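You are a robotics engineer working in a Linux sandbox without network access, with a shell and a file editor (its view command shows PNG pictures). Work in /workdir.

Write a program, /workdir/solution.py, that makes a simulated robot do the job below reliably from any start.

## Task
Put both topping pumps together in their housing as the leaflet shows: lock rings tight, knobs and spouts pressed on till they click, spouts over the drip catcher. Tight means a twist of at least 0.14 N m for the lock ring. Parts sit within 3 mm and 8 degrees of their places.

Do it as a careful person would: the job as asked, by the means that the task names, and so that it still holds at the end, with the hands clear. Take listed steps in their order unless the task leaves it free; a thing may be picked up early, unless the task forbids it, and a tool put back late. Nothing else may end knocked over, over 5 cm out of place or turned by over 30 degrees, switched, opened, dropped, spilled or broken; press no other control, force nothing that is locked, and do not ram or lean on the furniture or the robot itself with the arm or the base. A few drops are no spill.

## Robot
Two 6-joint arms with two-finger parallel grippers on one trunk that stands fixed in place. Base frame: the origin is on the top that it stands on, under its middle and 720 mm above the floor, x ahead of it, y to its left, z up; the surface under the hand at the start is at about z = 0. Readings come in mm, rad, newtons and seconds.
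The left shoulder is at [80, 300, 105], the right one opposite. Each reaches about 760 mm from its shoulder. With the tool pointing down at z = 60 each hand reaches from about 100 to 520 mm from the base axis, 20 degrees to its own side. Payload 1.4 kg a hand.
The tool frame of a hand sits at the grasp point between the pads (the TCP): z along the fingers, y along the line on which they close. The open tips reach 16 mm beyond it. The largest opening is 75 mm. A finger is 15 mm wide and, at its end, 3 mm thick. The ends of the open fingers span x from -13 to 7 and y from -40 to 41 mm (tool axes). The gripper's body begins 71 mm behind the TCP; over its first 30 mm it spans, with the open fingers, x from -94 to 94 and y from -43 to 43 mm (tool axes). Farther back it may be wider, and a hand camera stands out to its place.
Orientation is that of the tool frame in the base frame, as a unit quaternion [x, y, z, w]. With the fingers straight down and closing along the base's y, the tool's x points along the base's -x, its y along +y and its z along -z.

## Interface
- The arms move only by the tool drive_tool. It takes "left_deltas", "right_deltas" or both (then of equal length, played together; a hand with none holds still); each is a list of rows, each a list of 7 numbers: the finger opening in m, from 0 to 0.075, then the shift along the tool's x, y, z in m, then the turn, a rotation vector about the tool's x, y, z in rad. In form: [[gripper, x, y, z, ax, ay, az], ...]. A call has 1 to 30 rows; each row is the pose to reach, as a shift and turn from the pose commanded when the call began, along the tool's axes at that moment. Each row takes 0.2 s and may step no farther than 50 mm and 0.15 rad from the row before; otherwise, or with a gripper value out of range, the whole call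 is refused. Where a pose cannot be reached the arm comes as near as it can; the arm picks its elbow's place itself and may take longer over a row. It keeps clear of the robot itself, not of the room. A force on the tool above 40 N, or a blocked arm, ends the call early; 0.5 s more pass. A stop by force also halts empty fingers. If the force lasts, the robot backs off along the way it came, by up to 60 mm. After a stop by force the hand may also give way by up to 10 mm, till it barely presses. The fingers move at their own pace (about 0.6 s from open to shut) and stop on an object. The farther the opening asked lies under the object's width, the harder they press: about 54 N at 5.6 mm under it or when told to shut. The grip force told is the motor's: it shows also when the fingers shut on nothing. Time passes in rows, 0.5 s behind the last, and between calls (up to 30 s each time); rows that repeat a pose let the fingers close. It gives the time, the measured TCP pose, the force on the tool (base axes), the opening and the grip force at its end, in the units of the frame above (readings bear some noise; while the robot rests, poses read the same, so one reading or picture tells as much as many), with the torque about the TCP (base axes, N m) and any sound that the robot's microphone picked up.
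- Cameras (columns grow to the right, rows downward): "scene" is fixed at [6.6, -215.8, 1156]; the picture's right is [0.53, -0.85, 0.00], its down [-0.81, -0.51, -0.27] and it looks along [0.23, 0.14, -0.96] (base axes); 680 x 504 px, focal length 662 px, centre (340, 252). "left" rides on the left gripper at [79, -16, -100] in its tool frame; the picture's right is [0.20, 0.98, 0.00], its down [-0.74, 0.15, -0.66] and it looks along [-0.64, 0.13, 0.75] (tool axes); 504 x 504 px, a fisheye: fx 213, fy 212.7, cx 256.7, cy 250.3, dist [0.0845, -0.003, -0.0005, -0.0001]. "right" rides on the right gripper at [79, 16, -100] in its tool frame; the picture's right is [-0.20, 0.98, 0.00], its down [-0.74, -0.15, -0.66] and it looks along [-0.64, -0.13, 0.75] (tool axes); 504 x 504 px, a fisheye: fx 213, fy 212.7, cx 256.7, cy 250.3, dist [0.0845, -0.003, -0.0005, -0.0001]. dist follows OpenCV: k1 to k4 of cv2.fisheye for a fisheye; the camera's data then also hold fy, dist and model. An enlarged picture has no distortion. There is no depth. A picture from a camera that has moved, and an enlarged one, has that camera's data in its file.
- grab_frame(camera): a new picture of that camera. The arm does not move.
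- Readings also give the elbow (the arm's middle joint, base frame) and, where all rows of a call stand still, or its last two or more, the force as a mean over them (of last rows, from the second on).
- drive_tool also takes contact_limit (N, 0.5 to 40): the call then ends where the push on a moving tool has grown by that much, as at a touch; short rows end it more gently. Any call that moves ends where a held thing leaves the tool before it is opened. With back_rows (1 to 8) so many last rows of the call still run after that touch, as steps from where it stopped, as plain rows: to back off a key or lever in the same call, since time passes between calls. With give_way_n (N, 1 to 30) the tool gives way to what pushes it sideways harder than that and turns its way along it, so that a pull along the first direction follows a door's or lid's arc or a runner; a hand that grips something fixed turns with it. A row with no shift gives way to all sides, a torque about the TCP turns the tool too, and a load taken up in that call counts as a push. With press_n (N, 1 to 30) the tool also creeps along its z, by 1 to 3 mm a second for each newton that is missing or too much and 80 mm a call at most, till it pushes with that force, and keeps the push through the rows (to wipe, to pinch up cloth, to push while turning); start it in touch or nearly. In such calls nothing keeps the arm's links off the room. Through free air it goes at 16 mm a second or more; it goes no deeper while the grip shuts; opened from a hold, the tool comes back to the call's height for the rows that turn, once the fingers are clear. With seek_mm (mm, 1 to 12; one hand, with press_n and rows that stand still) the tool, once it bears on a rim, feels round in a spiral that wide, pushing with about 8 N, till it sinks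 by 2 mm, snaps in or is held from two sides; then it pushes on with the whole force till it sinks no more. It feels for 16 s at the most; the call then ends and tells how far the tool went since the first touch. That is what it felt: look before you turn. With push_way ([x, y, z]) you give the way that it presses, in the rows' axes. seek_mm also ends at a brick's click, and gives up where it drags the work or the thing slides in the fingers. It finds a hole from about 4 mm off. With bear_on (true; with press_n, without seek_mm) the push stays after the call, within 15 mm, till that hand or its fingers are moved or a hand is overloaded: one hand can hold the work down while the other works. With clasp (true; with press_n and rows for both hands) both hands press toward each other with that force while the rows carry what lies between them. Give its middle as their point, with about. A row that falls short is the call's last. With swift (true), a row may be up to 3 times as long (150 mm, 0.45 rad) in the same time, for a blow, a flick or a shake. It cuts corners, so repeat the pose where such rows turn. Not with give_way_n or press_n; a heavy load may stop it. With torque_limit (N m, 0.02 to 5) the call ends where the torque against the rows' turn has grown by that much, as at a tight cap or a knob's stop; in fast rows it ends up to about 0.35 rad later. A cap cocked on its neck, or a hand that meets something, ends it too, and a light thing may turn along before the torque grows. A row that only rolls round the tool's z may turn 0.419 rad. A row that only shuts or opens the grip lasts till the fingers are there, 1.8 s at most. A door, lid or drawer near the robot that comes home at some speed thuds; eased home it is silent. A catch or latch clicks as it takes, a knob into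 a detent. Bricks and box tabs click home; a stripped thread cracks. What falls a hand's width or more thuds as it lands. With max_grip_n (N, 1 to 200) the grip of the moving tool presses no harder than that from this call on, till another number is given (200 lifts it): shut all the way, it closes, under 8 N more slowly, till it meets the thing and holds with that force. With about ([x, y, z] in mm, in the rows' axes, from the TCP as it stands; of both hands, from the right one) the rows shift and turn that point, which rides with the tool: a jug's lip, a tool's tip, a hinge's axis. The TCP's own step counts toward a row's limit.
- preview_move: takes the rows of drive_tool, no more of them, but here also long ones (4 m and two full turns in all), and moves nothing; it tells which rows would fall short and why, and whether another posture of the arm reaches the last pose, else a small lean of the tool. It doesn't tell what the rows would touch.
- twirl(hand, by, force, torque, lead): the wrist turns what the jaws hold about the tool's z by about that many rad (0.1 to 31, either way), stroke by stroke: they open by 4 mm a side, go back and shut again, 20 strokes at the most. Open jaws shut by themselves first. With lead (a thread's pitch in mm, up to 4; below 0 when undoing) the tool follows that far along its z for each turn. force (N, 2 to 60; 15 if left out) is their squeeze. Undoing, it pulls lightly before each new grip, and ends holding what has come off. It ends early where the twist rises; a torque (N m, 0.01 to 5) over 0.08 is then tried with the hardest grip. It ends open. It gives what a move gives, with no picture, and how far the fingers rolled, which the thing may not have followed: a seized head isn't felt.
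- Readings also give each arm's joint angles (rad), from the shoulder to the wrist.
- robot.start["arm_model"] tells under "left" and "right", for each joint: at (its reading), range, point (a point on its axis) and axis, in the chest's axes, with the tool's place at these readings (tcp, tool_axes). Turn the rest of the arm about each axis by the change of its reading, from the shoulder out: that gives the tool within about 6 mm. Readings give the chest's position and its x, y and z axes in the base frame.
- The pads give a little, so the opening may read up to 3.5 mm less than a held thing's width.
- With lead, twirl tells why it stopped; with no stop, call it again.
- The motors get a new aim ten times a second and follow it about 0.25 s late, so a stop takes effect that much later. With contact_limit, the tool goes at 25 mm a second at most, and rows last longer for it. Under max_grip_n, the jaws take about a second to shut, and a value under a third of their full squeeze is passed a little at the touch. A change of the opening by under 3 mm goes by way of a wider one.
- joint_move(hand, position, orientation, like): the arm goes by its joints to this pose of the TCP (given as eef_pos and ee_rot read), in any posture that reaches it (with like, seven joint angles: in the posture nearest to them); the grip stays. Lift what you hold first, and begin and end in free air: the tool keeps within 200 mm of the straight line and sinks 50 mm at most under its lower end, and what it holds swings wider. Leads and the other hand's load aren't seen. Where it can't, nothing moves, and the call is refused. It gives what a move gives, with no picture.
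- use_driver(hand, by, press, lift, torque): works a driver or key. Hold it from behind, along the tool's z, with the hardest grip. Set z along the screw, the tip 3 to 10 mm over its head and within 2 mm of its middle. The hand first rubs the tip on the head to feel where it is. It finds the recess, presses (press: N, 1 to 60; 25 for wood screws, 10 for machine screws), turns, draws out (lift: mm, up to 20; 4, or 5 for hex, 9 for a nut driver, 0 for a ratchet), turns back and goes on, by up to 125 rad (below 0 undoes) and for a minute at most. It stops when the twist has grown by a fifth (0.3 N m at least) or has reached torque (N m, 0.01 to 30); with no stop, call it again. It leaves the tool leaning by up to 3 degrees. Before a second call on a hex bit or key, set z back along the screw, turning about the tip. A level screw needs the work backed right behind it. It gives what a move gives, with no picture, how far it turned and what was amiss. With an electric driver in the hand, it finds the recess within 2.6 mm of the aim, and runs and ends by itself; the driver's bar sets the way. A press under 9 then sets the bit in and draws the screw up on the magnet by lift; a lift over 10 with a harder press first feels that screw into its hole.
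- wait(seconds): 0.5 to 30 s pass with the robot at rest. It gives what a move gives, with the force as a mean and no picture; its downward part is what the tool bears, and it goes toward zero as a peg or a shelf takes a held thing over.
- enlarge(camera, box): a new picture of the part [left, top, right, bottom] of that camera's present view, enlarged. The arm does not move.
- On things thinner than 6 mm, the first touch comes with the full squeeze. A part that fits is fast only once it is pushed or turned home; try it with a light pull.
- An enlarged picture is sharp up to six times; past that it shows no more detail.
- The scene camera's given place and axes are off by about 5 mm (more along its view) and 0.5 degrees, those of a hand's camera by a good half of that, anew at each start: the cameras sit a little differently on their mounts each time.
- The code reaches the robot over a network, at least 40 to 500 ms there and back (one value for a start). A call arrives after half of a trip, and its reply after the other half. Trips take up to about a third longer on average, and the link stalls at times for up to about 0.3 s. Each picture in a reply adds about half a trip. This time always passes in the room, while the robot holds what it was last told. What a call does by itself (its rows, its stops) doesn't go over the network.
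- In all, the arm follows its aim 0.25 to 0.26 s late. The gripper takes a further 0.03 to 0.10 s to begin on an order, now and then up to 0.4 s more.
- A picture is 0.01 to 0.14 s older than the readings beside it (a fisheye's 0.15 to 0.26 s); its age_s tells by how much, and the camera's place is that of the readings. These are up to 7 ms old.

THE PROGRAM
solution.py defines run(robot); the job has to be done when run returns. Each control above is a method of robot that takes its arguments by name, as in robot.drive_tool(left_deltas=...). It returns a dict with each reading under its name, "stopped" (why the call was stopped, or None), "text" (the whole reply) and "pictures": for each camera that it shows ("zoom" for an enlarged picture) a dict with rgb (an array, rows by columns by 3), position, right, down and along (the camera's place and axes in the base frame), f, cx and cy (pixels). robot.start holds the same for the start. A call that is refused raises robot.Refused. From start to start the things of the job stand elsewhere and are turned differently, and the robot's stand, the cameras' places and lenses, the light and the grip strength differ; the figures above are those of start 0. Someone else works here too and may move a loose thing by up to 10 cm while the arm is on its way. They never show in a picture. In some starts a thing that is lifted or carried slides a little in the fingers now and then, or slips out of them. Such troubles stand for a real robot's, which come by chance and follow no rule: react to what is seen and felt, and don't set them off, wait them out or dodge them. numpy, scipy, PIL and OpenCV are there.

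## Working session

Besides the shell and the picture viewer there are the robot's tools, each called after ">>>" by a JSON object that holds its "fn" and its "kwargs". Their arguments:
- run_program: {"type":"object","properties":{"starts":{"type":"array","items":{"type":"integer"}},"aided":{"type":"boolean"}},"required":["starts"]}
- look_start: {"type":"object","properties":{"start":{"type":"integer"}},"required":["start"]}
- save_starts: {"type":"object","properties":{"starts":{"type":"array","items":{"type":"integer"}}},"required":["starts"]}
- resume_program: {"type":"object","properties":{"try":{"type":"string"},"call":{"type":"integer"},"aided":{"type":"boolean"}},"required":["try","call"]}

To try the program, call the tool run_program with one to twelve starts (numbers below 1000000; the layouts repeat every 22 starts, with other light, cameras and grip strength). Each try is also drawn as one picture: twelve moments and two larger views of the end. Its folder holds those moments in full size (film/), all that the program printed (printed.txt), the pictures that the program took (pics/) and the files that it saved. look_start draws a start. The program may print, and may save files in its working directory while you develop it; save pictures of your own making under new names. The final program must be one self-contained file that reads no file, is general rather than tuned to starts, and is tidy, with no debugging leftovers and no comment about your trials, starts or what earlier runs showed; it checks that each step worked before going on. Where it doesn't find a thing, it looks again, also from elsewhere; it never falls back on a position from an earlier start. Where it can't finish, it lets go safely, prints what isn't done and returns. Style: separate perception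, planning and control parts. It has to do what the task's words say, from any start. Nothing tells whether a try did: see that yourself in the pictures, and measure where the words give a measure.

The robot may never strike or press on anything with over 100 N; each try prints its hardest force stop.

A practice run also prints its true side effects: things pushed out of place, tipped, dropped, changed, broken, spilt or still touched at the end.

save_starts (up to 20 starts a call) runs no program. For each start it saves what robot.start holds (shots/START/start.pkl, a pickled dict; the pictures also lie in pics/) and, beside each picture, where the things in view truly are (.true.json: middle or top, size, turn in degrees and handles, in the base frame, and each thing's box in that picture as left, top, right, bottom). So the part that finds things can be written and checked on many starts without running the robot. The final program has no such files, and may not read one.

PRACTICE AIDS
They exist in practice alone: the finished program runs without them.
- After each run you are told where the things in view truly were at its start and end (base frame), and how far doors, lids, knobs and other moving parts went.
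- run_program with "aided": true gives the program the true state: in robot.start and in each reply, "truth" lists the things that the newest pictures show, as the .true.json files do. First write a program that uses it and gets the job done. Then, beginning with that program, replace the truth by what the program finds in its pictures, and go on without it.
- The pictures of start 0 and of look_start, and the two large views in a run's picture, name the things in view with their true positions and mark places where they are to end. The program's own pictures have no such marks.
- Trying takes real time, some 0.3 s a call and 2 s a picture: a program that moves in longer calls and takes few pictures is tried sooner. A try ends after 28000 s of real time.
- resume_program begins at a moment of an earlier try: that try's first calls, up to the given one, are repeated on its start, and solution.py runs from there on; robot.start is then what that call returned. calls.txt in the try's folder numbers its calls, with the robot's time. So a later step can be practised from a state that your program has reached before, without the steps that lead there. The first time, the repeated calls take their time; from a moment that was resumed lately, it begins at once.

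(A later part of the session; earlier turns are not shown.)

```bash
cd /workdir; cat src/4_task.py
```

```text
# ======================================================================================================
# TASK
# ======================================================================================================

ASIDE = [-1.5, 0.0, 1.0, 1.45, 0.0, 0.0]
SURVEY = [[-0.07, -0.01, 1.77, 1.16, -0.61, 1.78], [-1.15, -0.2, 1.86, 1.09, -0.43, 1.75],
          [-1.64, -0.44, 2.12, 1.41, -0.74, 1.26], [-1.6, -0.41, 1.96, 1.47, -0.25, 1.79],
          [0.75, -0.43, 1.84, 1.46, 0.02, 1.52], [0.36, 0.4, 1.13, 1.32, 0.33, -1.24],
          [0.82, -0.19, 1.81, 1.36, 0.46, -1.55], [-0.2, 0.09, 1.71, 1.18, 0.52, -1.74],
          [-1.03, -0.46, 1.92, 1.47, 0.22, -1.47]]
ASIDES = (0j, 0j, 1.8 + 0j, -0.9 + 1.6j, -0.9 - 1.6j, -3 + 0j, 1.5 + 2.6j, 1.5 - 2.6j)
CAUGHT = 4.5   # a part that stays this far over its aim has caught on something


class Handler:
    """Looking, taking and letting go."""

    def __init__(self, robot):
        self.rig = Rig(robot)
        self.world = World({hand: self.rig.mount(hand) for hand in HANDS})
        self.random = np.random.default_rng(1)

    @property
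    def held(self):
        return next((thing for thing in self.world.things if thing.hand), None)

    def load(self, hand):
        return self.held if self.held and self.held.hand == hand else None

    def tool(self, hand):
        return self.world.cameras[hand].links(self.rig.joints(hand))[-1]

    def joints_for(self, hand, tools):
        joints = self.world.cameras[hand].solve(tools)
        if (joint_room(hand, joints) < -0.02).any():
            raise Setback("the place is out of reach")
        return joints

    # ---- Moving

    def travel(self, hand, goal):
        """Goes to a posture round all that is in the way. Tells whether there was a way."""
        start, load = self.rig.joints(hand), self.load(hand)
        if abs(goal - start).max() < 0.02:
            return True
        space = Space(self.world, hand, [self.rig.joints(OTHER[hand])])
        opening = load.width if load else self.rig.opening[hand]
        path = space.path(start, goal, opening, load, self.random)
        if path is not None:
            path = divided(path, 12)[1:]
            speeds = np.interp(space.clearance(path, opening, load), [4, 15, space.FAR], [60, 100, 200 if load else 240])
            self.rig.move({hand: path}, speeds, HANDLING[load.kind].weight if load else 0.0)
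        return path is not None

    def travel_to(self, hand, tool):
        goal, other = self.joints_for(hand, tool), OTHER[hand]
        if not (self.travel(hand, goal) or self.travel(other, mirrored(other, ASIDE)) and self.travel(hand, goal)):
            if load := self.load(hand):
                load.failed_grasps += (inv(load.in_hand),)
            raise Setback("there is no clear way")

    def reach(self, hand, *tools, speed=80, free=True):
        """Goes through tool poses in straight lines."""
        line, load = [self.tool(hand)], self.load(hand)
        for tool in tools:
            line += list(nudged(line[-1], np.outer(np.arange(1, 9) / 8, step_between(line[-1], tool))))
        weight = HANDLING[load.kind].weight if load else 0.0
        self.rig.move({hand: self.joints_for(hand, np.array(line[1:]))}, speed, weight, free)

    def back_off(self, hand):
        """Leaves along the fingers, or lifts a held part, as far as the arm can."""
        tool, ways = self.tool(hand), np.linspace(0, STAND_OFF, 9)
        tools = shift(z=ways) @ tool if self.load(hand) else tool @ shift(z=-ways)
        joints = self.world.cameras[hand].solve(tools)
        joints = joints[:1 + np.cumprod(joint_room(hand, joints[1:]) > 0).sum()]
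        gaps = Space(self.world, hand).clearance(joints, self.rig.width(hand), self.load(hand))
        gaps = gaps[np.cumprod(gaps > min(0, gaps[0]) - 2) > 0]
        if farthest := np.argmax(gaps.clip(None, 12) + 0.1 * np.arange(len(gaps))):
            self.reach(hand, tools[farthest])

    # ---- Looking

    def view(self, camera, box=None):
        picture = self.rig.picture(camera, box)
        if camera == "scene":
            return self.world.add_view(camera, picture)
        opening = None if self.rig.opening[camera] < 15 else self.rig.width(camera)
        return self.world.add_view(camera, picture, self.rig.joints(camera), opening)

    def close_up(self, camera, point):
        """A list with an enlarged view of a point, if the camera has it in sight."""
        if camera == "scene":
            pose = camera_pose(self.rig.robot.start["pictures"][camera])
        else:
            pose = self.tool(camera) @ self.world.cameras[camera].mount
        box = self.rig.box_around(camera, carry(inv(pose), point[None])[0], 270)
        return [self.view(camera, box)] if box else []

    def look(self, hand, point=None, closely=False):
        """Takes the hand's view and, of a point, enlarged views with the other cameras, and updates the world."""
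        self.world.remember(keep=5)
        cameras = [] if point is None else ["scene", OTHER[hand]] + [hand] * closely
        views = [view for camera in cameras for view in self.close_up(camera, point)] + [self.view(hand)]
        self.world.adjust()
        if part := self.held:
            tool = self.tool(part.hand)
            self.world.follow(part, views, [(tool @ grip, gripped(tool, grip)) for grip in slips(part.in_hand)])
            part.in_hand = inv(tool) @ part.pose
        if self.world.revise(views):
            self.world.adjust()
        return views

    def scan(self):
        """The scene camera's view of the table, in enlarged tiles."""
        picture = self.rig.robot.start["pictures"]["scene"]
        table = np.mgrid[-40:621:60, -800:641:60, 0:101:100].reshape(3, -1).T
        pixels = pixels_of(picture, carry(inv(camera_pose(picture)), table))
        size = np.array(picture["rgb"].shape[1::-1])
        corners = [size * (x, y) for x in (0, 0.32, 0.64) for y in (0, 0.32, 0.64)]
        return [self.view("scene", np.r_[corner, corner + 0.36 * size].astype(int).tolist()) for corner in corners
                if (abs(pixels - corner - 0.18 * size) < 0.16 * size).all(1).any()]

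    def survey(self):
        """Finds the things and calibrates the arms, from postures above everything on the table."""
        world, rig = self.world, self.rig
        rig.move({hand: [np.r_[rig.joints(hand)[0], 0.1, 1.1, 1.45, 0, rig.joints(hand)[5]], mirrored(hand, ASIDE)]
                  for hand in HANDS}, 200)
        world.discover(self.scan())
        world.adjust()
        for posture in SURVEY:
            rig.move({hand: [mirrored(hand, posture)] for hand in HANDS}, 220)
            for hand in HANDS:
                self.view(hand)
            world.adjust()
            world.discover(world.views, [kind for kind, shape in SHAPES.items() if shape.flat])
        for _ in range(2):
            for view in world.views:
                world.register(view)
            world.adjust(4)
            for thing in list(world.things):
                world.forget(thing)
            world.discover(world.views)
            world.adjust(4)

    def inspect(self, point):
        """Looks at a point with a free hand, from a new side."""
        postures, free = {hand: self.rig.joints(hand) for hand in HANDS}, [hand for hand in HANDS if not self.load(hand)]
        for hand, goal in plan_looks(self.world, postures, free, point, self.random):
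            if self.travel(hand, goal):
                return self.look(hand, point, closely=True)
        return []

    def search(self, kind, hints):
        """Looks for a missing thing: where there are hints first, then all over the table. Tells whether it was found."""
        grid = np.mgrid[80:541:230, -690:571:210, 10:11].reshape(3, -1).T
        points, known = [*hints, *hints, None, *self.random.permutation(grid), None], len(self.world.all(kind))
        while points and len(self.world.all(kind)) == known:
            point = points.pop(0)
            if self.scan() if point is None else self.inspect(point):
                self.world.discover([view for view in self.world.views if view.number >= self.world.last_loss])
                fresh = [spot for spot in self.world.hints(kind) if all(norm(spot - hint) > 70 for hint in hints)]
                hints, points = hints + fresh[:1], fresh[:1] * 2 + points
        return len(self.world.all(kind)) > known

    def post_watcher(self, hand, tools, point, anew=False):
        """Sets the other hand where it sees a point and leaves room for this one's tool poses."""
        other = OTHER[hand]
        postures = [self.rig.joints(hand), *self.joints_for(hand, np.array(tools))]
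        choices = plan_watch(self.world, other, self.rig.joints(other), postures, point, self.random, anew)
        any(self.travel(other, goal) for goal in [*choices, mirrored(other, ASIDE)])

    # ---- Taking and letting go

    def approach(self, move):
        """Brings the open fingers round a part, by sight."""
        part, hand, planned = move.part, move.hand, move.take
        part.failed_takes += (planned,)   # until it has worked
        self.rig.opening[hand] = Space(self.world, hand).roomiest_opening(planned, move.grasp["width"])
        self.travel_to(hand, planned @ shift(z=-STAND_OFF))
        unseen = all(support_for(part, self.look(hand, point, closely=True)) < 0.4 for point in (None, part.middle))
        if unseen and not (part.fitted or part.hand):
            if all(support_for(part, self.inspect(part.middle)) < 0.4 for _ in range(2)):
                self.world.forget(part)
                self.search(part.kind, [part.middle])
            raise Setback(f"the {part.kind} wasn't seen where it had been")
        for nearness in (2, 4, 5):
            if not close_to(move.take, planned, 7, 0.15):
                part.failed_takes = part.failed_takes[:-1]
                raise Setback(f"the {part.kind} doesn't lie as planned")
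            self.reach(hand, move.take @ shift(z=0.8 * (inv(move.take) @ self.tool(hand))[Z, 3]), move.take)
            if not close_to(self.tool(hand), move.take, 6, 0.1):
                break
            self.look(hand)
            if close_to(self.tool(hand), move.take, nearness, 0.025 * nearness):
                return
        self.back_off(hand)
        self.disturbed(part, hand)
        raise Setback(f"the fingers didn't get round the {part.kind}")

    def disturbed(self, part, hand):
        """Looks anew for a part that the fingers may have pushed."""
        self.world.remember()
        self.world.loosen(part, spread=part.belief and ADRIFT)
        self.look(hand, part.middle)

    def take(self, move):
        part, hand, width = move.part, move.hand, move.grasp["width"]
        self.approach(move)
        self.world.remember()
        opening = self.rig.opening[hand]
        if not max(0.4, width - 5) < self.rig.grip(hand, HANDLING[part.kind].squeeze) < width + 5.5:
            self.rig.open(hand, opening)
            self.back_off(hand)
            self.disturbed(part, hand)
            raise Setback(f"the fingers missed the {part.kind}")
        if giver := part.hand:
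            self.rig.open(giver, opening_for(self.rig.width(giver) + 8))
        self.world.loosen(part)
        part.failed_takes = ()
        amiss = to_step(inv(self.tool(hand)) @ move.take) * [1, 0, 1, 0, 1, 0]   # the pads set the rest right
        part.hand, part.in_hand, part.width = hand, to_pose(amiss) @ inv(move.grasp["pose"]), self.rig.width(hand)
        if giver:
            self.reach(giver, self.tool(giver) @ shift(z=-STAND_OFF))
        elif part.lift:
            x, y, z = way_out(part)
            self.reach(hand, *shift(x, y, [0, z]) @ self.tool(hand))
            part.lift = LIFT

    def let_go(self, part):
        hand = part.hand
        self.world.remember()
        self.rig.relax(hand)
        part.pose, part.hand = self.tool(hand) @ part.in_hand, None
        self.rig.open(hand, Space(self.world, hand).roomiest_opening(self.tool(hand), part.width + 1))
        self.world.loosen(part)

    def align(self, move, height):
        """Brings the held part, by sight, right over its place."""
        part, hand = move.part, move.hand
        for _ in range(4):
            self.look(hand, move.place.mouth, closely=part.shape.radius < 60)
            if not close_to(inv(part.in_hand), move.grasp["pose"], 6, 0.15):
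                raise Setback(f"the {part.kind} slid in the fingers")
            wanted = shift(z=height) @ move.give
            if close_to(part.pose, wanted @ part.in_hand, 3.5, 0.05):
                return
            if not close_to(self.tool(hand), wanted, 25, 0.3):
                raise Setback("the place has moved")
            self.reach(hand, wanted)

    def height(self, move):
        """How far the held part is over its place."""
        return self.tool(move.hand)[Z, 3] - move.give[Z, 3]

    def lower(self, move, height, depth, aside=0j, feel=False):
        """Lowers the held part between two heights over its place. Gives how far it fell short."""
        hand, gate = move.hand, max(depth, height - 20)
        self.align(move, height)
        self.reach(hand, *shift(aside.real, aside.imag, [height, gate]) @ move.give, speed=25, free=False)
        if feel and self.height(move) > gate + CAUGHT:
            self.rig.seek(hand, -self.tool(hand)[Z, :3])
            aside = complex(*(self.tool(hand) - move.give)[:2, 3])
        if gate > depth and self.height(move) < gate + CAUGHT:
            self.reach(hand, shift(aside.real, aside.imag, depth) @ move.give, speed=50, free=False)
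        return self.height(move) - depth

    def withdraw(self, move, height):
        self.reach(move.hand, shift(z=height - self.height(move)) @ self.tool(move.hand))

    def insert(self, move, height, depth, feel_from=len(ASIDES)):
        """Lowers the held part into or onto something. Where it catches, it is tried a little aside and watched
        from elsewhere, and from a given attempt on it feels round for the hole."""
        for attempt, aside in enumerate(ASIDES):
            if self.lower(move, height, depth, aside, feel=attempt >= feel_from) < CAUGHT or self.rig.heard("snap"):
                return
            self.withdraw(move, height)
            if attempt % 3 == 2:
                self.post_watcher(move.hand, [move.give, self.tool(move.hand)], move.place.mouth, anew=True)
        move.part.failed_grasps += (inv(move.part.in_hand),)
        raise Setback("it didn't go in")

    def set_down(self, move):
        self.travel_to(move.hand, shift(z=move.place.rise) @ move.give)
        if move.place.base:
            self.insert(move, move.place.rise, -1.5, feel_from=0)
        elif self.lower(move, move.place.rise, -1.5) > 16:
            self.back_off(move.hand)
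            move.part.stopovers = ()
            raise Setback("something is in the way")
        self.let_go(move.part)
        self.back_off(move.hand)
        self.look(move.hand, move.part.middle)

    def hand_over(self, move):
< truncated lines 297-351 >
...ed]

    def place(self, step, side):
        base = self.fitted.get((step.base, side)) or self.world.all(step.base)[0]
        x, y, z = step.seat
        return Place(shift(side * x, y, z + step.drop), step.stops[0] - step.drop, base)

    def assemble(self):
        self.survey()
        for kind, hints in [(kind, self.world.hints(kind)) for kind in self.world.missing()]:
            if kind in self.world.missing():
                self.search(kind, hints)
        for count, step in enumerate(STEPS + [SPOUTS], 1):   # the catcher passes the spouts, so they are checked again
            while any(map(self.open_sides, STEPS[:count])):
                self.persist(step.kind, self.make_move)
            for side in step.sides:
                if finish := {"ring": self.tighten, "spout": self.point_spout}.get(step.kind):
                    self.persist(step.kind, finish, step, side)
                self.done.add((step.kind, side))

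    def persist(self, kind, action, *subject):
        """Repeats an action, with ever less berth, until it tells that it is through."""
        spent, upset = 0, False
        while spent < (self.PATIENCE if self.setbacks < 5 * self.PATIENCE or kind == "hands" else 0):
            try:
                if upset:
                    self.recover()
                if action(*subject, daring=min(spent // 2, 3)):
                    return
                spent, upset = spent + 0.5, False
            except Setback as setback:
                print(f"{kind}: {setback}")
                spent, upset, self.setbacks = spent + 1, True, self.setbacks + 1
        raise Setback(f"too many setbacks with the {kind}")

    def make_move(self, daring):
        """Brings a part of the first open step to its place, or nearer to it. Tells whether it is there."""
        step = next(filter(self.open_sides, STEPS))
        if self.held and self.held.kind != step.kind:
            self.put_aside(daring)
        for kind in (step.base, step.kind):
            if not [thing for thing in self.world.all(kind) if kind == step.base or not thing.fitted]:
                if not self.search(kind, self.world.hints(kind)):
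                    raise Setback(f"the {kind} wasn't found")
        parts = [self.held] if self.held else [part for part in self.world.all(step.kind) if not part.fitted]
        places = {self.place(step, side): side for side in self.open_sides(step)}
        move = plan_move(self.world, parts, list(places), self.random)
        if not move:
            self.inspect(parts[self.random.integers(len(parts))].middle)
            raise Setback("no grasp was found")
        tools = [move.take] * (not self.held) + [move.give, shift(z=move.place.rise) @ move.give]
        self.post_watcher(move.hand, tools, move.place.mouth)
        if not self.held:
            self.take(move)
        if move.place in places:
            self.put_in(step, move, places[move.place])
        elif move.place.next_grasp is None:
            self.set_down(move)
        else:
            self.hand_over(move)
        return move.place in places

    def put_in(self, step, move, side):
        part, hand = move.part, move.hand
        self.travel_to(hand, shift(z=move.place.rise) @ move.give)
        try:
            {"jar": self.slip_in, "catcher": self.slip_in, "ring": self.thread_on}.get(step.kind, self.push_in)(step, move)
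        except Setback:
            self.check_seat(BODIES, side, self.look(hand, move.place.mouth))
            raise
        self.let_go(part)
        part.fitted, part.lift = True, 0.0 if step.clicks or step.kind == "ring" else move.place.rise
        self.fitted[step.kind, side] = part
        self.world.forget(part)
        self.reckon_fitted()
        self.back_off(hand)
        views = self.look(hand, move.place.mouth)
        for checked in {step.kind: step, BODIES.kind: BODIES}.values():
            self.check_seat(checked, side, views)

    def reckon_fitted(self):
        """All that is in the housing may have shifted a little; what has just gone in is expected at its seat."""
        self.world.loosen(self.world.all("housing")[0])
        for step in STEPS:
            for side in set(step.sides) - set(self.open_sides(step)):
                part, seat = self.fitted[step.kind, side], self.seat(step, side)
                if part not in self.world.things:
                    part.pose = seat
                    self.world.admit(part)
                elif step.kind in ("jar", "body"):
                    part.pose = rigid((levelling(part.pose[:3, Z]) @ part.pose)[:3, :3], [*part.pose[:2, 3], seat[Z, 3]])
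                self.world.loosen(part, spread=SEATED)

    def push_in(self, step, move):
        stops = [stop - step.drop for stop in step.stops]
        for height, depth in zip(stops, stops[1:] + [0 if step.drop or step.clicks else -1.5]):
            self.insert(move, height, depth, step.feel_from)
        if step.clicks:
            self.press_home(move)

    def slip_in(self, step, move):
        """Lowers a part with one corner leading, and lets the housing's walls guide it."""
        hand, place, space = move.hand, move.place, Space(self.world, move.hand)
        corner, legs = LEAD_INS[step.kind]
        corners = [(x, y) for x in (-1, 1) for y in (-1, 1) if x * place.offset[X, 3] >= 0]

        def tools(leg, signs):
            x, y, z, dip_x, dip_y = (np.array(leg) * [*signs, 1, *signs]).T
            pivot = place.pose @ shift(*np.multiply(corner, signs))
            return pivot @ shift(x, y, z) @ turn(X, -dip_y) @ turn(Y, dip_x) @ inv(pivot) @ move.give

        def ease(signs):
            joints = space.model.solve(tools(legs[0] + legs[1], signs))
            room = joint_room(hand, joints).min()
            return min(room, (space.clearances(joints, move.part.width) + np.c_[[8, 3]]).min() / 150) if room > 0 else room

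        for signs in sorted(corners, key=ease, reverse=True)[:2] * 2:
            self.align(move, place.rise)
            if ease(signs) < 0:
                continue
            for leg in legs:
                way = tools(leg, signs)
                self.reach(hand, *way, speed=30, free=False)
                if self.tool(hand)[Z, 3] > way[-1, Z, 3] + CAUGHT + (place.rise - leg[-1][Z]) / 40:
                    break
            else:
                return
            self.withdraw(move, place.rise)
        move.part.failed_grasps += (inv(move.part.in_hand),)
        raise Setback("it didn't go in")

    def thread_on(self, step, move):
        """Brings a ring over the rod and onto the neck. Once there it takes the thread and must not rise again."""
        plunger = min(self.world.all("plunger"), key=lambda thing: norm(thing.middle - move.place.mouth))
        self.insert(replace(move, place=Place(shift(z=66), base=plunger)), 26, -19, feel_from=2)
        self.lower(move, step.stops[1], -1.5, feel=True)

    def press_home(self, move):
        """Presses the held part down, ever harder while it is seen to be in line, till it clicks."""
        part, hand = move.part, move.hand
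        for force in (5, 9, 14, 20, None):
            if self.rig.heard("snap", "click"):
                return
            if force != 5:
                self.look(hand, move.place.mouth)
            in_line = shift(z=self.height(move)) @ move.give
            if not close_to(self.tool(hand) @ part.in_hand, in_line @ part.in_hand, 6, 0.2):
                break
            if not force:
                self.let_go(part)   # it stays where it is, for a new grip
                self.world.loosen(part, spread=ADRIFT)
                part.lift = move.place.rise
            elif self.rig.push(hand, self.joints_for(hand, in_line), force) and not self.rig.heard("snap", "click"):
                break
        part.failed_grasps += (inv(part.in_hand),)
        self.rig.relax(hand)
        self.back_off(hand)
        raise Setback("it didn't click")

    def seat(self, step, side):
        return shift(z=-step.drop) @ self.place(step, side).pose

    def check_seat(self, step, side, views):
        """Looks whether a part sits where it should. If it is twice seen elsewhere, it counts as loose again."""
        if not (part := self.fitted.get((step.kind, side))):
            return
        for needed in (1.0, 2.0):
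            pose = self.world.astray(part, self.seat(step, side), step.play, views, needed)
            if pose is None:
                return
            if needed < 2:
                views = views + self.inspect(pose[:3, 3])
        nearby = norm((pose - self.seat(step, side))[:3, 3]) < 12 + 0.9 * part.shape.radius and lean(pose) < 0.5
        if part.lift or not nearby:
            del self.fitted[step.kind, side]
            part.fitted, part.lift = False, part.lift if nearby else LIFT
            self.world.loosen(part, pose, nearby and ADRIFT)
            for (kind, its_side), rider in self.fitted.items():
                if step is BODIES and its_side == side and kind != "jar":
                    self.world.forget(rider)
            raise Setback(f"the {part.kind} doesn't sit in its place")

    def point_spout(self, step, side, daring):
        """Looks where a spout points, and swivels it if that isn't straight over the tray."""
        spout, place = self.fitted["spout", side], replace(self.place(step, side), rise=0.0)
        self.world.remember()
        self.world.loosen(spout, spread=SWIVELLING)
        views = []
        while len(views) < 12 and (new_views := self.inspect(spout.middle)):
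            views += new_views
            guesses = [(spout.pose @ turn(Z, yaw), near_to(place.pose, SWIVELLING)) for yaw in (0, 0.5, -0.5, 1, -1)]
            if self.world.follow(spout, views, guesses)[-2:].sum() > 1.2:   # the marks at the nozzle
                break
        else:
            raise Setback("the spout wasn't seen well")
        if abs(step_between(spout.pose, place.pose)[3 + Z]) < 0.075 + 0.015 * daring:
            return True
        if not (move := plan_touch_up(self.world, spout, place, daring)):
            raise Setback("no grasp was found")
        self.post_watcher(move.hand, [move.take, move.give], spout.middle)
        self.take(move)
        try:
            self.reach(move.hand, move.give, speed=25, free=False)
        finally:
            self.let_go(spout)
            self.world.loosen(spout, spread=SWIVELLING)
        self.back_off(move.hand)
        return False

    def tighten(self, _, side, daring):
        """Screws a ring on, stroke by stroke, till a fresh grip can't turn it any more."""
        ring = self.fitted["ring", side]
        if not (stroke := plan_stroke(self.world, ring, daring)):
            raise Setback("there is no room to turn it")
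        hand, arc, entry = stroke
        self.post_watcher(hand, ring.pose @ arc[::4], ring.middle)
        self.rig.opening[hand] = opening_for(RING_WIDTH)
        self.travel_to(hand, ring.pose @ arc[entry] @ shift(z=-STAND_OFF))
        self.look(hand)
        halfway = shift(z=105 + (self.fitted["body", side].pose - ring.pose)[Z, 3]) @ ring.pose
        self.reach(hand, halfway @ arc[entry])
        joints, proofs, resisted = self.joints_for(hand, halfway @ arc), 0, ring.screwed > 0
        self.world.remember()
        self.world.loosen(ring, halfway, SCREWED)
        for _ in range(24):
            spinning = ring.screwed > 1.4 * THREAD   # then it lies on the neck without having taken the thread
            turned, resisted = self.stroke(hand, joints, TWIST, short=resisted, feel=spinning)
            ring.screwed = ring.screwed * (resisted or not spinning) + turned
            proofs = proofs + 1 if resisted and turned < 0.5 else 0
            if proofs == 2:
                if ring.screwed > 0.7 * THREAD:
                    break
                ring.screwed, proofs = max(0, ring.screwed - self.stroke(hand, joints[::-1], 1.0)[0]), 0   # cocked
        self.swing(hand, joints, entry)
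        self.back_off(hand)
        if proofs < 2:
            raise Setback("it didn't get tight")
        return True

    def progress(self, hand, joints):
        """Which of these postures the hand has."""
        return norm(joints - self.rig.joints(hand), axis=1).argmin()

    def swing(self, hand, joints, goal):
        """Takes the open hand along an arc of postures to one of them."""
        now = self.progress(hand, joints)
        self.rig.move({hand: joints[np.linspace(now, goal, abs(now - goal) + 1).round().astype(int)]}, 240)

    def stroke(self, hand, joints, twist, short=False, feel=False):
        """Turns a ring along an arc of postures. Gives how far it went, and whether the twist stopped it.

        A short stroke ends before fingers that slip on a tight ring could roll off it."""
        self.swing(hand, joints, 0)
        way, stopped = joints[:6] if short else joints, "the fingers missed it"
        if abs(self.rig.grip(hand, 200) - RING_WIDTH) < 6:
            if feel:
                self.rig.seek(hand, -self.tool(hand)[Z, :3])
            stopped = self.rig.follow({hand: way + joint_give(hand, way, -3 * UP)}, 180, rest=1, torque_limit=twist)
        self.rig.relax(hand)
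        self.rig.open(hand, opening_for(RING_WIDTH))
        if stopped and "torque" not in stopped:
            raise Setback(stopped)
        return self.progress(hand, joints) * ARC_STEP, bool(stopped)

    def recover(self):
        """Gets clear after a setback, and looks for a part that has slipped."""
        part = self.held
        if part and (self.rig.slipped or self.rig.width(part.hand) < 0.4 * part.width):
            hand, part.hand = part.hand, None
            self.world.forget(part)
            self.rig.open(hand, opening_for(part.width))
            self.back_off(hand)
            self.search(part.kind, [self.tool(hand)[:3, 3] * [1, 1, 0.1]])
        for hand in HANDS:
            if Space(self.world, hand).clearance(self.rig.joints(hand)[None], self.rig.width(hand))[0] < 8:
                self.back_off(hand)

    def put_aside(self, daring):
        if not (move := plan_set_down(self.world, self.held, self.random, 2 * daring, as_held=daring > 1)):
            raise Setback("there is no room to set it down")
        self.set_down(move)

    def clear_hands(self, daring):
        """Sets down what is held and takes both hands away."""
        if self.held:
            self.put_aside(daring)
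        return all([self.travel(hand, mirrored(hand, ASIDE)) for hand in HANDS * 2][2:])


def run(robot):
    job = Assembly(robot)
    for stage in (job.assemble, lambda: job.persist("hands", job.clear_hands)):
        try:
            job.recover()
            stage()
        except Setback as setback:
            print(f"Stopped: {setback}.")
    undone = [("left ", "", "right ")[side + 1] + step.kind for step in STEPS for side in step.sides
              if (step.kind, side) not in job.done]
    print("Not done: " + ", ".join(undone) if undone else "Both pumps are put together.")
```

```bash
cd /workdir; sed -n 294,356p src/4_task.py; cat src/3_control.py
```

```text
        self.look(move.hand, move.part.middle)

    def hand_over(self, move):
        self.travel_to(move.hand, move.give)
        self.look(move.hand, move.place.pose[:3, 3])
        self.take(replace(move, hand=OTHER[move.hand], grasp=move.place.next_grasp, start_turn=np.eye(4)))


@dataclass
class Step:
    """One step of the leaflet."""
    kind: str
    base: str            # the kind of thing that the part goes into or onto
    seat: tuple          # its place there; x is mirrored for the left pump
    stops: tuple         # heights above that place at which it is lined up
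    drop: float = 0.0    # the height at which it is let go
    sides: tuple = (-1, 1)
    clicks: bool = False
    feel_from: int = len(ASIDES)   # the first attempt that feels round; a long part would swivel in the fingers
    play: float = 5.0    # how far aside of its place it may be seen


STEPS = [
    Step("jar", "housing", (51.7, 33, 12), (80,)),
    BODIES := Step("body", "jar", (0, 16, 14), (98, 18), feel_from=1),
    Step("ball", "body", (0, 0, 2), (126,), drop=120),
    Step("spring", "body", (0, 0, 8), (116,), drop=84, feel_from=5),
    Step("plunger", "body", (0, 0, 78), (46,), feel_from=4, play=14),
    Step("ring", "body", (0, 0, 108), (63, 14), play=10),
    Step("brown knob", "plunger", (0, 0, 74), (18,), sides=(-1,), clicks=True, feel_from=2),
    Step("red knob", "plunger", (0, 0, 74), (18,), sides=(1,), clicks=True, feel_from=2),
    SPOUTS := Step("spout", "body", (0, -54.3, 91.4), (19,), clicks=True, feel_from=0),
    Step("catcher", "housing", (0, -67.8, 9), (18,), sides=(0,)),
]
# The parts that go into the housing with a corner leading: that corner, and its way in legs.
# Each point: how far it is beyond its place along x, y and z, and how steeply the part dips toward it along x and y.
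LEAD_INS = {
    "jar": ((0, 55), [[(-6, -6, 77, 0, 0.13), (-6, -6, 63, 0, 0.13)], [(-6, 5, 62, 0, 0.13), (-6, 5, 59, 0, 0)],
                      [(-3, 2, 45, 0, 0), (4, 0, 36, 0, 0), (4, 0, 13, 0, 0)], [(0, 0, -1.5, 0, 0)]]),
    "catcher": ((90, 26), [[(-6, -5.5, 16, 0.04, 0.14), (-6, -5.5, 1, 0.04, 0.14)],
                           [(8, 7, 1, 0.04, 0.14), (7, 6, 0, 0.04, 0), (6, 4, -1, 0, -0.02), (0, 0, -1.5, 0, 0)]]),
}
THREAD = 4 * PI   # a ring turns this far till it is tight
TWIST = 0.2       # N m: it is tight when it withstands this twice in a row, each time with a fresh grip


class Assembly(Handler):
    """The leaflet's steps."""
    PATIENCE = 14   # setbacks for each part; for all together five times as many

    def __init__(self, robot):
        super().__init__(robot)
        self.fitted = {}   # (kind, side) -> the part
        self.setbacks = 0
        self.done = set()  # (kind, side) of those that are also tight, clicked home and turned right

    def open_sides(self, step):
        return [side for side in step.sides if (step.kind, side) not in self.fitted]

    def place(self, step, side):
        base = self.fitted.get((step.base, side)) or self.world.all(step.base)[0]
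        x, y, z = step.seat
        return Place(shift(side * x, y, z + step.drop), step.stops[0] - step.drop, base)


# ======================================================================================================
# CONTROL
# ======================================================================================================

class Setback(Exception):
    """A step didn't go as planned; it can be planned anew."""


class Rig:
    """The calls to the robot, in joint angles as they are read."""

    def __init__(self, robot):
        self.robot, self.reading = robot, robot.start
        self.aim = {hand: self.joints(hand) for hand in HANDS}   # what the motors were last told
        self.lag = {hand: np.zeros(6) for hand in HANDS}         # how far a loaded arm stays behind that
        self.opening = dict.fromkeys(HANDS, FULL_OPENING)
        self.sounds, self.slipped = [], False                    # since the last grip

    def joints(self, hand):
        return mirrored(hand, np.delete(self.reading[f"{hand}_joint angles"], 2) - [0, 0, 0, 0, PI / 2, 0])

    def width(self, hand):
        return self.reading[f"{hand}_width"]

    def force(self, hand):
        return np.array(self.reading.get(f"{hand}_mean force", self.reading[f"{hand}_ft_force"]))

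    def heard(self, *sounds):
        return any(sound in heard for heard in self.sounds for sound in sounds)

    def mount(self, hand):
        return inv(tool_pose(hand, self.joints(hand))) @ camera_pose(self.robot.start["pictures"][hand])

    def picture(self, camera, box=None):
        reply = self.robot.enlarge(camera=camera, box=box) if box else self.robot.grab_frame(camera=camera)
        return reply["pictures"]["zoom" if box else camera]

    def box_around(self, camera, point, size):
        """The part of a camera's view that shows so many mm around a point in its axes, or None."""
        picture = self.robot.start["pictures"][camera]
        if not in_picture(picture, point, 8):
            return None
        for half in range(126, 41, -2):
            centre = pixels_of(picture, point).clip(half, np.array(picture["rgb"].shape[1::-1]) - half)
            rays = rays_of(picture, centre + half * np.array([(-1, -1), (-1, 1), (1, -1), (1, 1)]))
            if np.ptp(rays[:, :2] / rays[:, 2:], axis=0).max() * point[Z] < size:
                break
        return np.r_[centre - half, centre + half].astype(int).tolist()

    def drive(self, rows, **options):
        """Takes the hands through rows of joint angles. Gives why they were stopped, or None."""
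        for at in range(0, len(next(iter(rows.values()))), 30):
            for hand, joints in rows.items():
                steps = to_step(inv(tool_pose(hand, self.aim[hand])) @ tool_pose(hand, joints[at:at + 30]))
                openings = np.full(len(steps), self.opening[hand])
                options[f"{hand}_deltas"] = np.c_[openings / 1000, steps[:, :3] / 1000, steps[:, 3:]].tolist()
            try:
                self.reading = self.robot.drive_tool(**options)
            except self.robot.Refused as refusal:
                raise Setback(f"a move was refused: {refusal}") from refusal
            stopped = self.reading["stopped"]
            self.sounds.append(str(self.reading.get("heard")))
            self.slipped |= "left the tool" in str(stopped)
            for hand, joints in rows.items():
                goal, short = joints[at:at + 30][-1], f"{hand} hand out of reach" in self.reading["text"]
                if short and not close_to(*tool_pose(hand, np.array([goal, self.joints(hand)])), 7, 0.06):
                    stopped = stopped or "the arm fell short"
                self.aim[hand] = self.joints(hand) if stopped else goal
            if stopped:
                return stopped
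        return None

    def follow(self, paths, speed, rest=0, **options):
        """Drives along paths of joint angles at so many mm a second on each leg, then rests for some rows."""
        timed = {}
        for hand, path in paths.items():
            fine = divided(np.vstack([self.aim[hand], path]), 10)
            tools = tool_pose(hand, fine)
            steps = to_step(inv(tools[:-1]) @ tools[1:])
            lengths = np.maximum(norm(steps[:, :3], axis=1), 340 * norm(steps[:, 3:], axis=1))
            timed[hand] = fine, np.r_[0, np.cumsum(lengths.reshape(-1, 10) / np.reshape(speed, (-1, 1)) + 1e-9)]
        count = int(max(times[-1] for _, times in timed.values()) / 0.2) + 2
        share = np.r_[np.arange(0.5, count - 1), count - 1, [count - 1] * rest] / (count - 1)
        return self.drive({hand: np.array([np.interp(share * times[-1], times, angles) for angles in fine.T]).T
                           for hand, (fine, times) in timed.items()}, **options)

    def move(self, paths, speed, weight=0.0, free=True):
        """Moves along paths, making up for a load's weight. Unless free, the hand may end in touch."""
        lift = {hand: joint_give(hand, np.array(path), weight * UP) for hand, path in paths.items()}
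        stopped = self.follow({hand: path + lift[hand] + self.lag[hand] for hand, path in paths.items()}, speed, rest=1)
        if stopped:
            raise Setback(stopped)
        for hand in paths if free else ():
            behind = self.aim[hand] - lift[hand][-1] - self.joints(hand)
            if weight:
                self.lag[hand] += 0.7 * (behind.clip(-0.06, 0.06) - self.lag[hand])
            else:
                self.aim[hand] = self.aim[hand] - 0.7 * behind

    def push(self, hand, joints, force, speed=40, **options):
        """Aims so that the hand, standing at these joint angles, presses straight down with this force."""
        return self.follow({hand: joints + joint_give(hand, joints, -force * UP)}, speed, rest=2, **options)

    def seek(self, hand, down):
        """Feels round for a hole under the held part; down is given in the tool's axes."""
        if not self.drive({hand: self.aim[hand][None]}, press_n=5, seek_mm=5, push_way=down.tolist()):
            self.aim[hand] = self.joints(hand)
            self.push(hand, self.aim[hand], 6, speed=6, contact_limit=0.5)   # only a stop tells where the aim is
        self.lag[hand] = np.zeros(6)

    def grip(self, hand, squeeze):
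        self.opening[hand], self.slipped, self.sounds = 0.0, False, []
        self.drive({hand: self.aim[hand][None]}, max_grip_n=squeeze)
        return self.width(hand)

    def relax(self, hand):
        """Stops pressing, so that the hand won't spring when it lets go."""
        self.lag[hand] = np.zeros(6)
        self.follow({hand: self.joints(hand)}, 80)

    def open(self, hand, opening):
        """Opens the fingers, but only as far as they go without pressing on anything."""
        self.opening[hand], self.lag[hand] = float(opening), np.zeros(6)
        self.drive({hand: self.aim[hand][None]})
        if self.width(hand) < opening - 5:
            self.opening[hand] = max(self.width(hand) - 3.5, 0.0)
            self.drive({hand: self.aim[hand][None]})
```

```bash
cd /workdir; cat harness.py; for s in 139 151; do grep -n "SETBACK\|plan <\|fell short\|Error" runs/022_start$s/log.txt | cut -c1-220 | head -12; done
```

```text
"dev harness: logs, checkpoints. cfg.json: until (kind or 'survey'), resume (checkpoint path), extra (module with go(job,W))"
import sys,os,time,pickle,json,traceback,io,shutil,numpy as np
import sol
from sol import *
np.set_printoptions(suppress=True,linewidth=200,precision=1)
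NAME={'housing':'pump housing','catcher':'drip catcher','jar':'pump jar','body':'pump body','ball':'valve ball','spring':'return spring','plunger':'plunger','ring':'lock ring','brown knob':'pump knob','red knob':'pump knob','spout':'spout'}
LOG=None;DEPTH=0;W=None;JOB=None
def log(*a): print(f'{W.n:4d} {W.t:6.1f}'+' '*DEPTH,*a,file=LOG,flush=True)
def slim(r):
    r=dict(r);r['pictures']={k:dict(p,rgb=cv2.imencode('.png',np.asarray(p['rgb']))[1].tobytes()) for k,p in r.get('pictures',{}).items()};return r
class Wrap:
    def __init__(s,robot,start=None,n=0):
        s._r=robot;s.Refused=robot.Refused;s.start=start or robot.start;s.n=n;s.t=0;s.f=open('calls.pkl','wb');s.truth=robot.start.get('truth') or []
        pickle.dump((n,'start',{},s.start),s.f)
    def __getattr__(s,name):
        def call(**kw):
            try: r=getattr(s._r,name)(**kw)
            except s.Refused as e: log('REFUSED',name,e);raise
            s.n+=1;s.t=r.get('time_s',s.t);pickle.dump((s.n,name,kw,slim(r)),s.f);s.f.flush()
            s.truth=r.get('truth') or []
            if name not in('grab_frame','enlarge'):
                for h in HANDS:
                    if h+'_deltas' in kw or kw.get('hand')==h:
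                        o={k:v for k,v in kw.items() if 'deltas' not in k}
                        snd=[l for l in r['text'].split('\n') if not l.startswith(('left_','right_','left joints allow','right joints allow','time_s','chest','truth')) and l.strip()]
                        log('.',h[0],len(kw.get(h+'_deltas',[])),o or '',np.array(r[h+'_eef_pos']),'F',np.array(r.get(h+'_mean force',r[h+'_ft_force'])),'T',r[h+'_ft_torque'],'w',r[h+'_width'],r['stopped'] or '',' | '.join(snd)[:300])
            return r
        return call
def true_of(t):
    c=[u for u in W.truth if u['name']==NAME.get(t.kind)]
    if c:
        u=min(c,key=lambda u:norm(u['centre']-t.middle))
        if norm(u['centre']-t.middle)<60: return u
def gauge(world):
    "planar motion that takes truth into the world frame"
    P=[(t.middle,np.array(u['centre'])) for t in world.things if not t.hand and t.kind!='spout' for u in [true_of(t)] if u]
    if len(P)<3: return np.eye(4)
    a,b=map(np.array,zip(*P));w=np.ones(len(a))
    for k in range(8):
        ma,mb=w@a/w.sum(),w@b/w.sum();A,B=a-ma,b-mb
        G=shift(*ma[:2])@turn(Z,np.arctan2(w@(B[:,0]*A[:,1]-B[:,1]*A[:,0]),w@(A*B)[:,:2].sum(1)))@shift(*-mb[:2])
        w=1/(1+(norm(carry(G,b)-a,axis=1)/2)**2)
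    return G
def errors(world,least=0):
    G=gauge(world);out=[]
    for t in world.things:
        u=true_of(t)
        if u:
            e=t.middle-carry(G,np.array([u['centre']]))[0];d=np.degrees(lean(t.pose))
            if t.hand or norm(e)>least: out.append(f"{'*'*bool(t.hand)}{t.kind} {e} {d:.0f}/{u['tilt']}")
        elif not least or t.hand: out.append(f"{t.kind} @{t.middle.round()} {np.degrees(lean(t.pose)):.0f}")
    return '; '.join(out)
def show(a):
    if isinstance(a,Move): return f"<{a.part.kind} {a.hand} from {a.part.middle.round()} to {a.place.pose[:3,3].round()} w{a.grasp['width']} g{a.grasp['pose'][:3,3]} gz{a.grasp['pose'][:3,2]} tilt {180-np.degrees(lean(a.take)):.0f}/{180-np.degrees(lean(a.give)):.0f}>"
    if isinstance(a,(Thing,Step)): return a.kind
    if isinstance(a,np.ndarray): return str(a[:3,3] if a.shape==(4,4) else a) if a.size<17 else '..'
    return str(a) if isinstance(a,(str,int,float,bool,np.number,np.bool_)) else '_'
class Saver(pickle.Pickler):
    def persistent_id(s,o):
        if isinstance(o,Wrap): return 'robot'
        if isinstance(o,Detector): return 'det'
        if isinstance(o,np.ndarray) and o.dtype==np.uint8 and o.ndim==3: return o.shape
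class Loader(pickle.Unpickler):
    def persistent_load(s,k): return W if k=='robot' else Detector() if k=='det' else np.broadcast_to(np.uint8(0),k)
def load(path): Assembly.setbacks=0;return Loader(open(path,'rb')).load()
def checkpoint(job): Saver(open(f'ck{W.n}.pkl','wb')).dump(job)
def trace(cls,name,before=None,after=None):
    f=getattr(cls,name,None)
    if not f: return
    def g(self,*a,**k):
        global DEPTH
        if before: before(self)
        log(name,*map(show,a));DEPTH+=1;t0=time.process_time()
        try: r=f(self,*a,**k)
        except Setback as e:
            if not getattr(e,'told',0): log('SETBACK',e);e.told=1
            raise
        finally: DEPTH-=1
        if after: after(self,r)
        if isinstance(r,(bool,np.bool_,float,str)) and r is not True: log('->',name,r)
        return r
    setattr(cls,name,g)
def dump_view(world,v):
    pickle.dump(dict(call=v.call,cam=v.camera,pose=v.pose,n=sum(len(i) for i,j in v.matches.values()),opening=v.width,tools=v.tools,mount=world.cameras[v.camera].mount if v.camera!='scene' else None,
        things=[(t.kind,t.pose if t in world.things and t.since<=v.number and not t.hand else p,h,f) for t,p,h,f in v.snap]+[(t.kind,t.pose,None,t.fitted) for t in world.things if t.since<=v.number and all(t is not s[0] for s in v.snap)]),VF);VF.flush()
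def instrument():
    for n in 'travel back_off inspect search post_watcher take let_go align set_down put_in insert check_seat recover clear_hands press_home stroke lower approach slip_in hand_over'.split()+CFG.get('trace',[]): trace(Assembly,n)
    def snap(s,views):
        for v in views: v.snap=[(t,t.pose,t.hand,t.fitted) for t in s.world.things]
        log('seen',[f'{v.camera[0]}{sum(len(i) for i,j in v.matches.values())}' for v in views],errors(s.world,3))
    trace(Assembly,'look',after=snap)
    def done(s,r):
        if 'leaflet' in s.world.missing() and CFG.get('hack'):
            m=np.mean([t.middle for t in s.world.things if 'board' in t.kind],0);t=Thing('leaflet',shift(m[0]+260,m[1])@turn(Z,-PI/2),s.world.count);s.world.things.append(t);s.world.memory=s.world.memory.extended([t])
        log('survey',to_step(gauge(s.world))*[1,1,1,1e3,1e3,1e3],errors(s.world),'MISSING',s.world.missing());checkpoint(s)
        if CFG.get('until')=='survey': raise Stop
    trace(Assembly,'survey',after=done)
    trace(Assembly,'make_move',before=checkpoint);trace(Assembly,'tighten',before=checkpoint);trace(Assembly,'point_spout',before=checkpoint)
    for n in CFG.get('ck',[]): trace(Assembly,n,before=checkpoint)
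    f=Assembly.persist
    def persist(s,kind,*a):
        if kind==CFG.get('until'): raise Stop
        try: return f(s,kind,*a)
        except Setback:
            if not CFG.get('skip') or kind=='hands': raise
            log('SETBACK GIVEUP',kind);print('GIVEUP',kind)
            if len(a)>1: return
            st=next(filter(s.open_sides,STEPS));gone=s.open_sides(st);dead={st.kind}
            for x in STEPS:
                if x.base in dead or x.kind=='ring' and 'plunger' in dead: dead.add(x.kind)
                if x.kind in dead: x.sides=tuple(y for y in x.sides if y not in gone)
    Assembly.persist=persist
    if 'steps' in CFG: STEPS[:]=[replace(s,sides=tuple(x for x in s.sides if x in CFG.get('sides',(-1,0,1)))) for s in STEPS if s.kind in CFG['steps']]
    av=World.add_view
    def add_view(w,*a,**k):
        v=av(w,*a,**k);v.call=W.n;v.snap=[(t,t.pose,t.hand,t.fitted) for t in w.things if w.count>40];v.tools={h:(JOB.rig.joints(h),JOB.rig.width(h)) for h in HANDS};v.width=None if v.camera=='scene' else JOB.rig.width(v.camera);return v
    World.add_view=add_view
    rm=World.remember
    def remember(w,keep=0):
        for v in w.views[:len(w.views)-keep]*(len(w.views)>keep): dump_view(w,v)
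        rm(w,keep)
    World.remember=remember
    pm=sol.plan_move
    def plan(*a,**k):
        t0=time.process_time();m=pm(*a,**k);log('plan',show(m),f'{time.process_time()-t0:.1f}s');return m
    sol.plan_move=plan
class Stop(Exception): pass
def run(robot):
    global LOG,W,CFG,VF,JOB
    CFG=json.load(open('/workdir/cfg.json'));LOG=open('log.txt','w');VF=open('views.pkl','wb');instrument()
    if CFG.get('resume'):
        p='/workdir/runs/'+CFG['resume'];W=Wrap(robot,pickle.load(open(os.path.dirname(p)+'/calls.pkl','rb'))[3],int(p.split('/ck')[1][:-4]));JOB=job=load(p);job.rig.reading={**job.rig.reading,**robot.start};Assembly.survey=lambda s:None
    else: W=Wrap(robot);JOB=job=Assembly(W)
    if 'patience' in CFG: Assembly.PATIENCE=CFG['patience']
    try:
        if CFG.get('extra'): __import__(CFG['extra']).go(job,W,log)
        else: job.assemble()
    except Stop: pass
    except Exception: traceback.print_exc(file=LOG);print(traceback.format_exc().splitlines()[-1])
    try:
        if CFG.get('until')!='survey': job.recover();job.persist('hands',job.clear_hands)
    except Exception: traceback.print_exc(file=LOG)
    job.world.remember();log('END cpu',time.process_time(),len(job.fitted));print('done',len(job.done),'fitted',len(job.fitted),'missing',job.world.missing())
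24:  36   41.5  plan <jar left from [337. 593.  50.] to [250. 233.  12.] w2.2 g[28.  0. 88.] gz[ 0.   0.3 -0.9] tilt 20/20> 0.2s
93:TypeError: can't multiply sequence by non-int of type 'numpy.bool'
99:  51   79.8    SETBACK the arm fell short
105:  52   83.3    SETBACK the arm fell short
158:TypeError: can't multiply sequence by non-int of type 'numpy.bool'
24:  36   42.4  plan <jar right from [423.  76.  58.] to [ 345. -198.   12.] w2.2 g[ 0. 54. 88.] gz[ 0.5  0.  -0.9] tilt 30/30> 0.2s
94:TypeError: can't multiply sequence by non-int of type 'numpy.bool'
101:  50   82.7    SETBACK the arm fell short
107:  51   85.2    SETBACK the arm fell short
159:TypeError: can't multiply sequence by non-int of type 'numpy.bool'
```

```bash
cd /workdir; for s in 139 151; do sed -n 94,112p runs/022_start$s/log.txt | cut -c1-420; echo; done
```

```text
  50   69.1 recover
  50   69.1 clear_hands
  50   69.1  set_down <jar left from [337. 593.  50.] to [287. -43.   8.] w2.5 g[28.  -0.  87.4] gz[ 0.   0.3 -0.9] tilt 20/20>
  50   69.1   travel left [-1.   0.4  1.3  1.2  0.1  0.3]
  51   79.8    . l 30  [175.6 -32.2 142.1] F [-0.9  2.5 -2.3] T [0.05, 0.02, 0.01] w 2.5  left hand out of reach, approached as far as the arm can: row 29 (row 29: the arm would meet the other arm; short by 14.0 mm and 0.035 rad)
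  51   79.8    SETBACK the arm fell short
  51   79.8 recover
  51   79.8 clear_hands
  51   79.8  set_down <jar left from [337. 593.  50.] to [281. -38.   8.] w2.5 g[28.  -0.  87.4] gz[ 0.   0.3 -0.9] tilt 20/20>
  51   79.8   travel left [-1.   0.4  1.3  1.1  0.1  0.1]
  52   83.3    . l 14  [175.9 -32.1 142.3] F [-1.2  0.2 -1.3] T [-0.03, 0.03, 0.0] w 2.5  left hand out of reach, approached as far as the arm can: row 1 (row 1: the arm would meet the other arm; short by 3.0 mm and 0.017 rad)
  52   83.3    SETBACK the arm fell short
  52   83.3 recover
  52   83.3 clear_hands
  52   83.3  set_down <jar left from [337. 593.  50.] to [111. 591.   0.] w2.5 g[28.  -0.  87.4] gz[ 0.   0.3 -0.9] tilt 20/20>
  52   83.3   travel left [ 1.3 -0.   1.8  1.  -0.1 -0.2]
  53   93.9    . l 30  [285.9 458.7 224.7] F [-0.3 -1.9 -1.5] T [-0.05, -0.02, 0.11] w 2.5  
  54   96.4    . l 9  [147.7 578.7 129.2] F [-0.3  0.5 -1. ] T [-0.06, 0.0, -0.02] w 2.5  
  54   96.4   lower <jar left from [337. 593.  50.] to [111. 591.   0.] w2.5 g[28.  -0.  87.4] gz[ 0.   0.3 -0.9] tilt 20/20> 45.0 -1.5

TypeError: can't multiply sequence by non-int of type 'numpy.bool'
  48   73.3 recover
  48   73.3 clear_hands
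  48   73.3  set_down <jar right from [423.  77.  58.] to [144. 155.   0.] w2.7 g[-0.4 54.  87.5] gz[ 0.5  0.  -0.9] tilt 30/30>
  48   73.3   travel right [ 1.4  0.3  1.4  1.  -0.3 -0.5]
  49   81.6    . r 30  [151.5  38.7 197.7] F [ 1.1 -9.5  7. ] T [0.34, -0.21, -0.76] w 2.7  
  50   82.7    . r 8  [146.6  38.9 197. ] F [ -0.3 -17.    6.2] T [1.07, -0.24, -0.94] w 2.7  right hand out of reach, approached as far as the arm can: row 2 (row 2: the arm would meet the other arm; short by 5.0 mm and 0.017 rad)
  50   82.7    SETBACK the arm fell short
  50   82.7 recover
  50   82.7 clear_hands
  50   82.7  set_down <jar right from [423.  77.  58.] to [314. -37.   8.] w2.7 g[-0.4 54.  87.5] gz[ 0.5  0.  -0.9] tilt 30/30>
  50   82.7   travel right [ 0.8  0.   1.8  1.  -0.2 -0.4]
  51   85.2    . r 11  [151.   43.1 175.3] F [ 1.8 -7.   1.8] T [0.96, 0.12, -0.01] w 2.6  right hand out of reach, approached as far as the arm can: row 3 (row 3: the arm would meet the other arm; short by 6.0 mm and 0.017 rad)
  51   85.2    SETBACK the arm fell short
  51   85.2 recover
  51   85.2 clear_hands
  51   85.2  set_down <jar right from [423.  77.  58.] to [356.  -6.   8.] w2.7 g[-0.4 54.  87.5] gz[ 0.5  0.  -0.9] tilt 30/30>
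  51   85.2   travel right [0.9 0.4 1.3 1.  0.2 0.4]
  52   92.8    . r 27  [337.4  74.1 145.6] F [-0.5 -0.5 -0.9] T [0.03, 0.03, 0.0] w 2.6  
```

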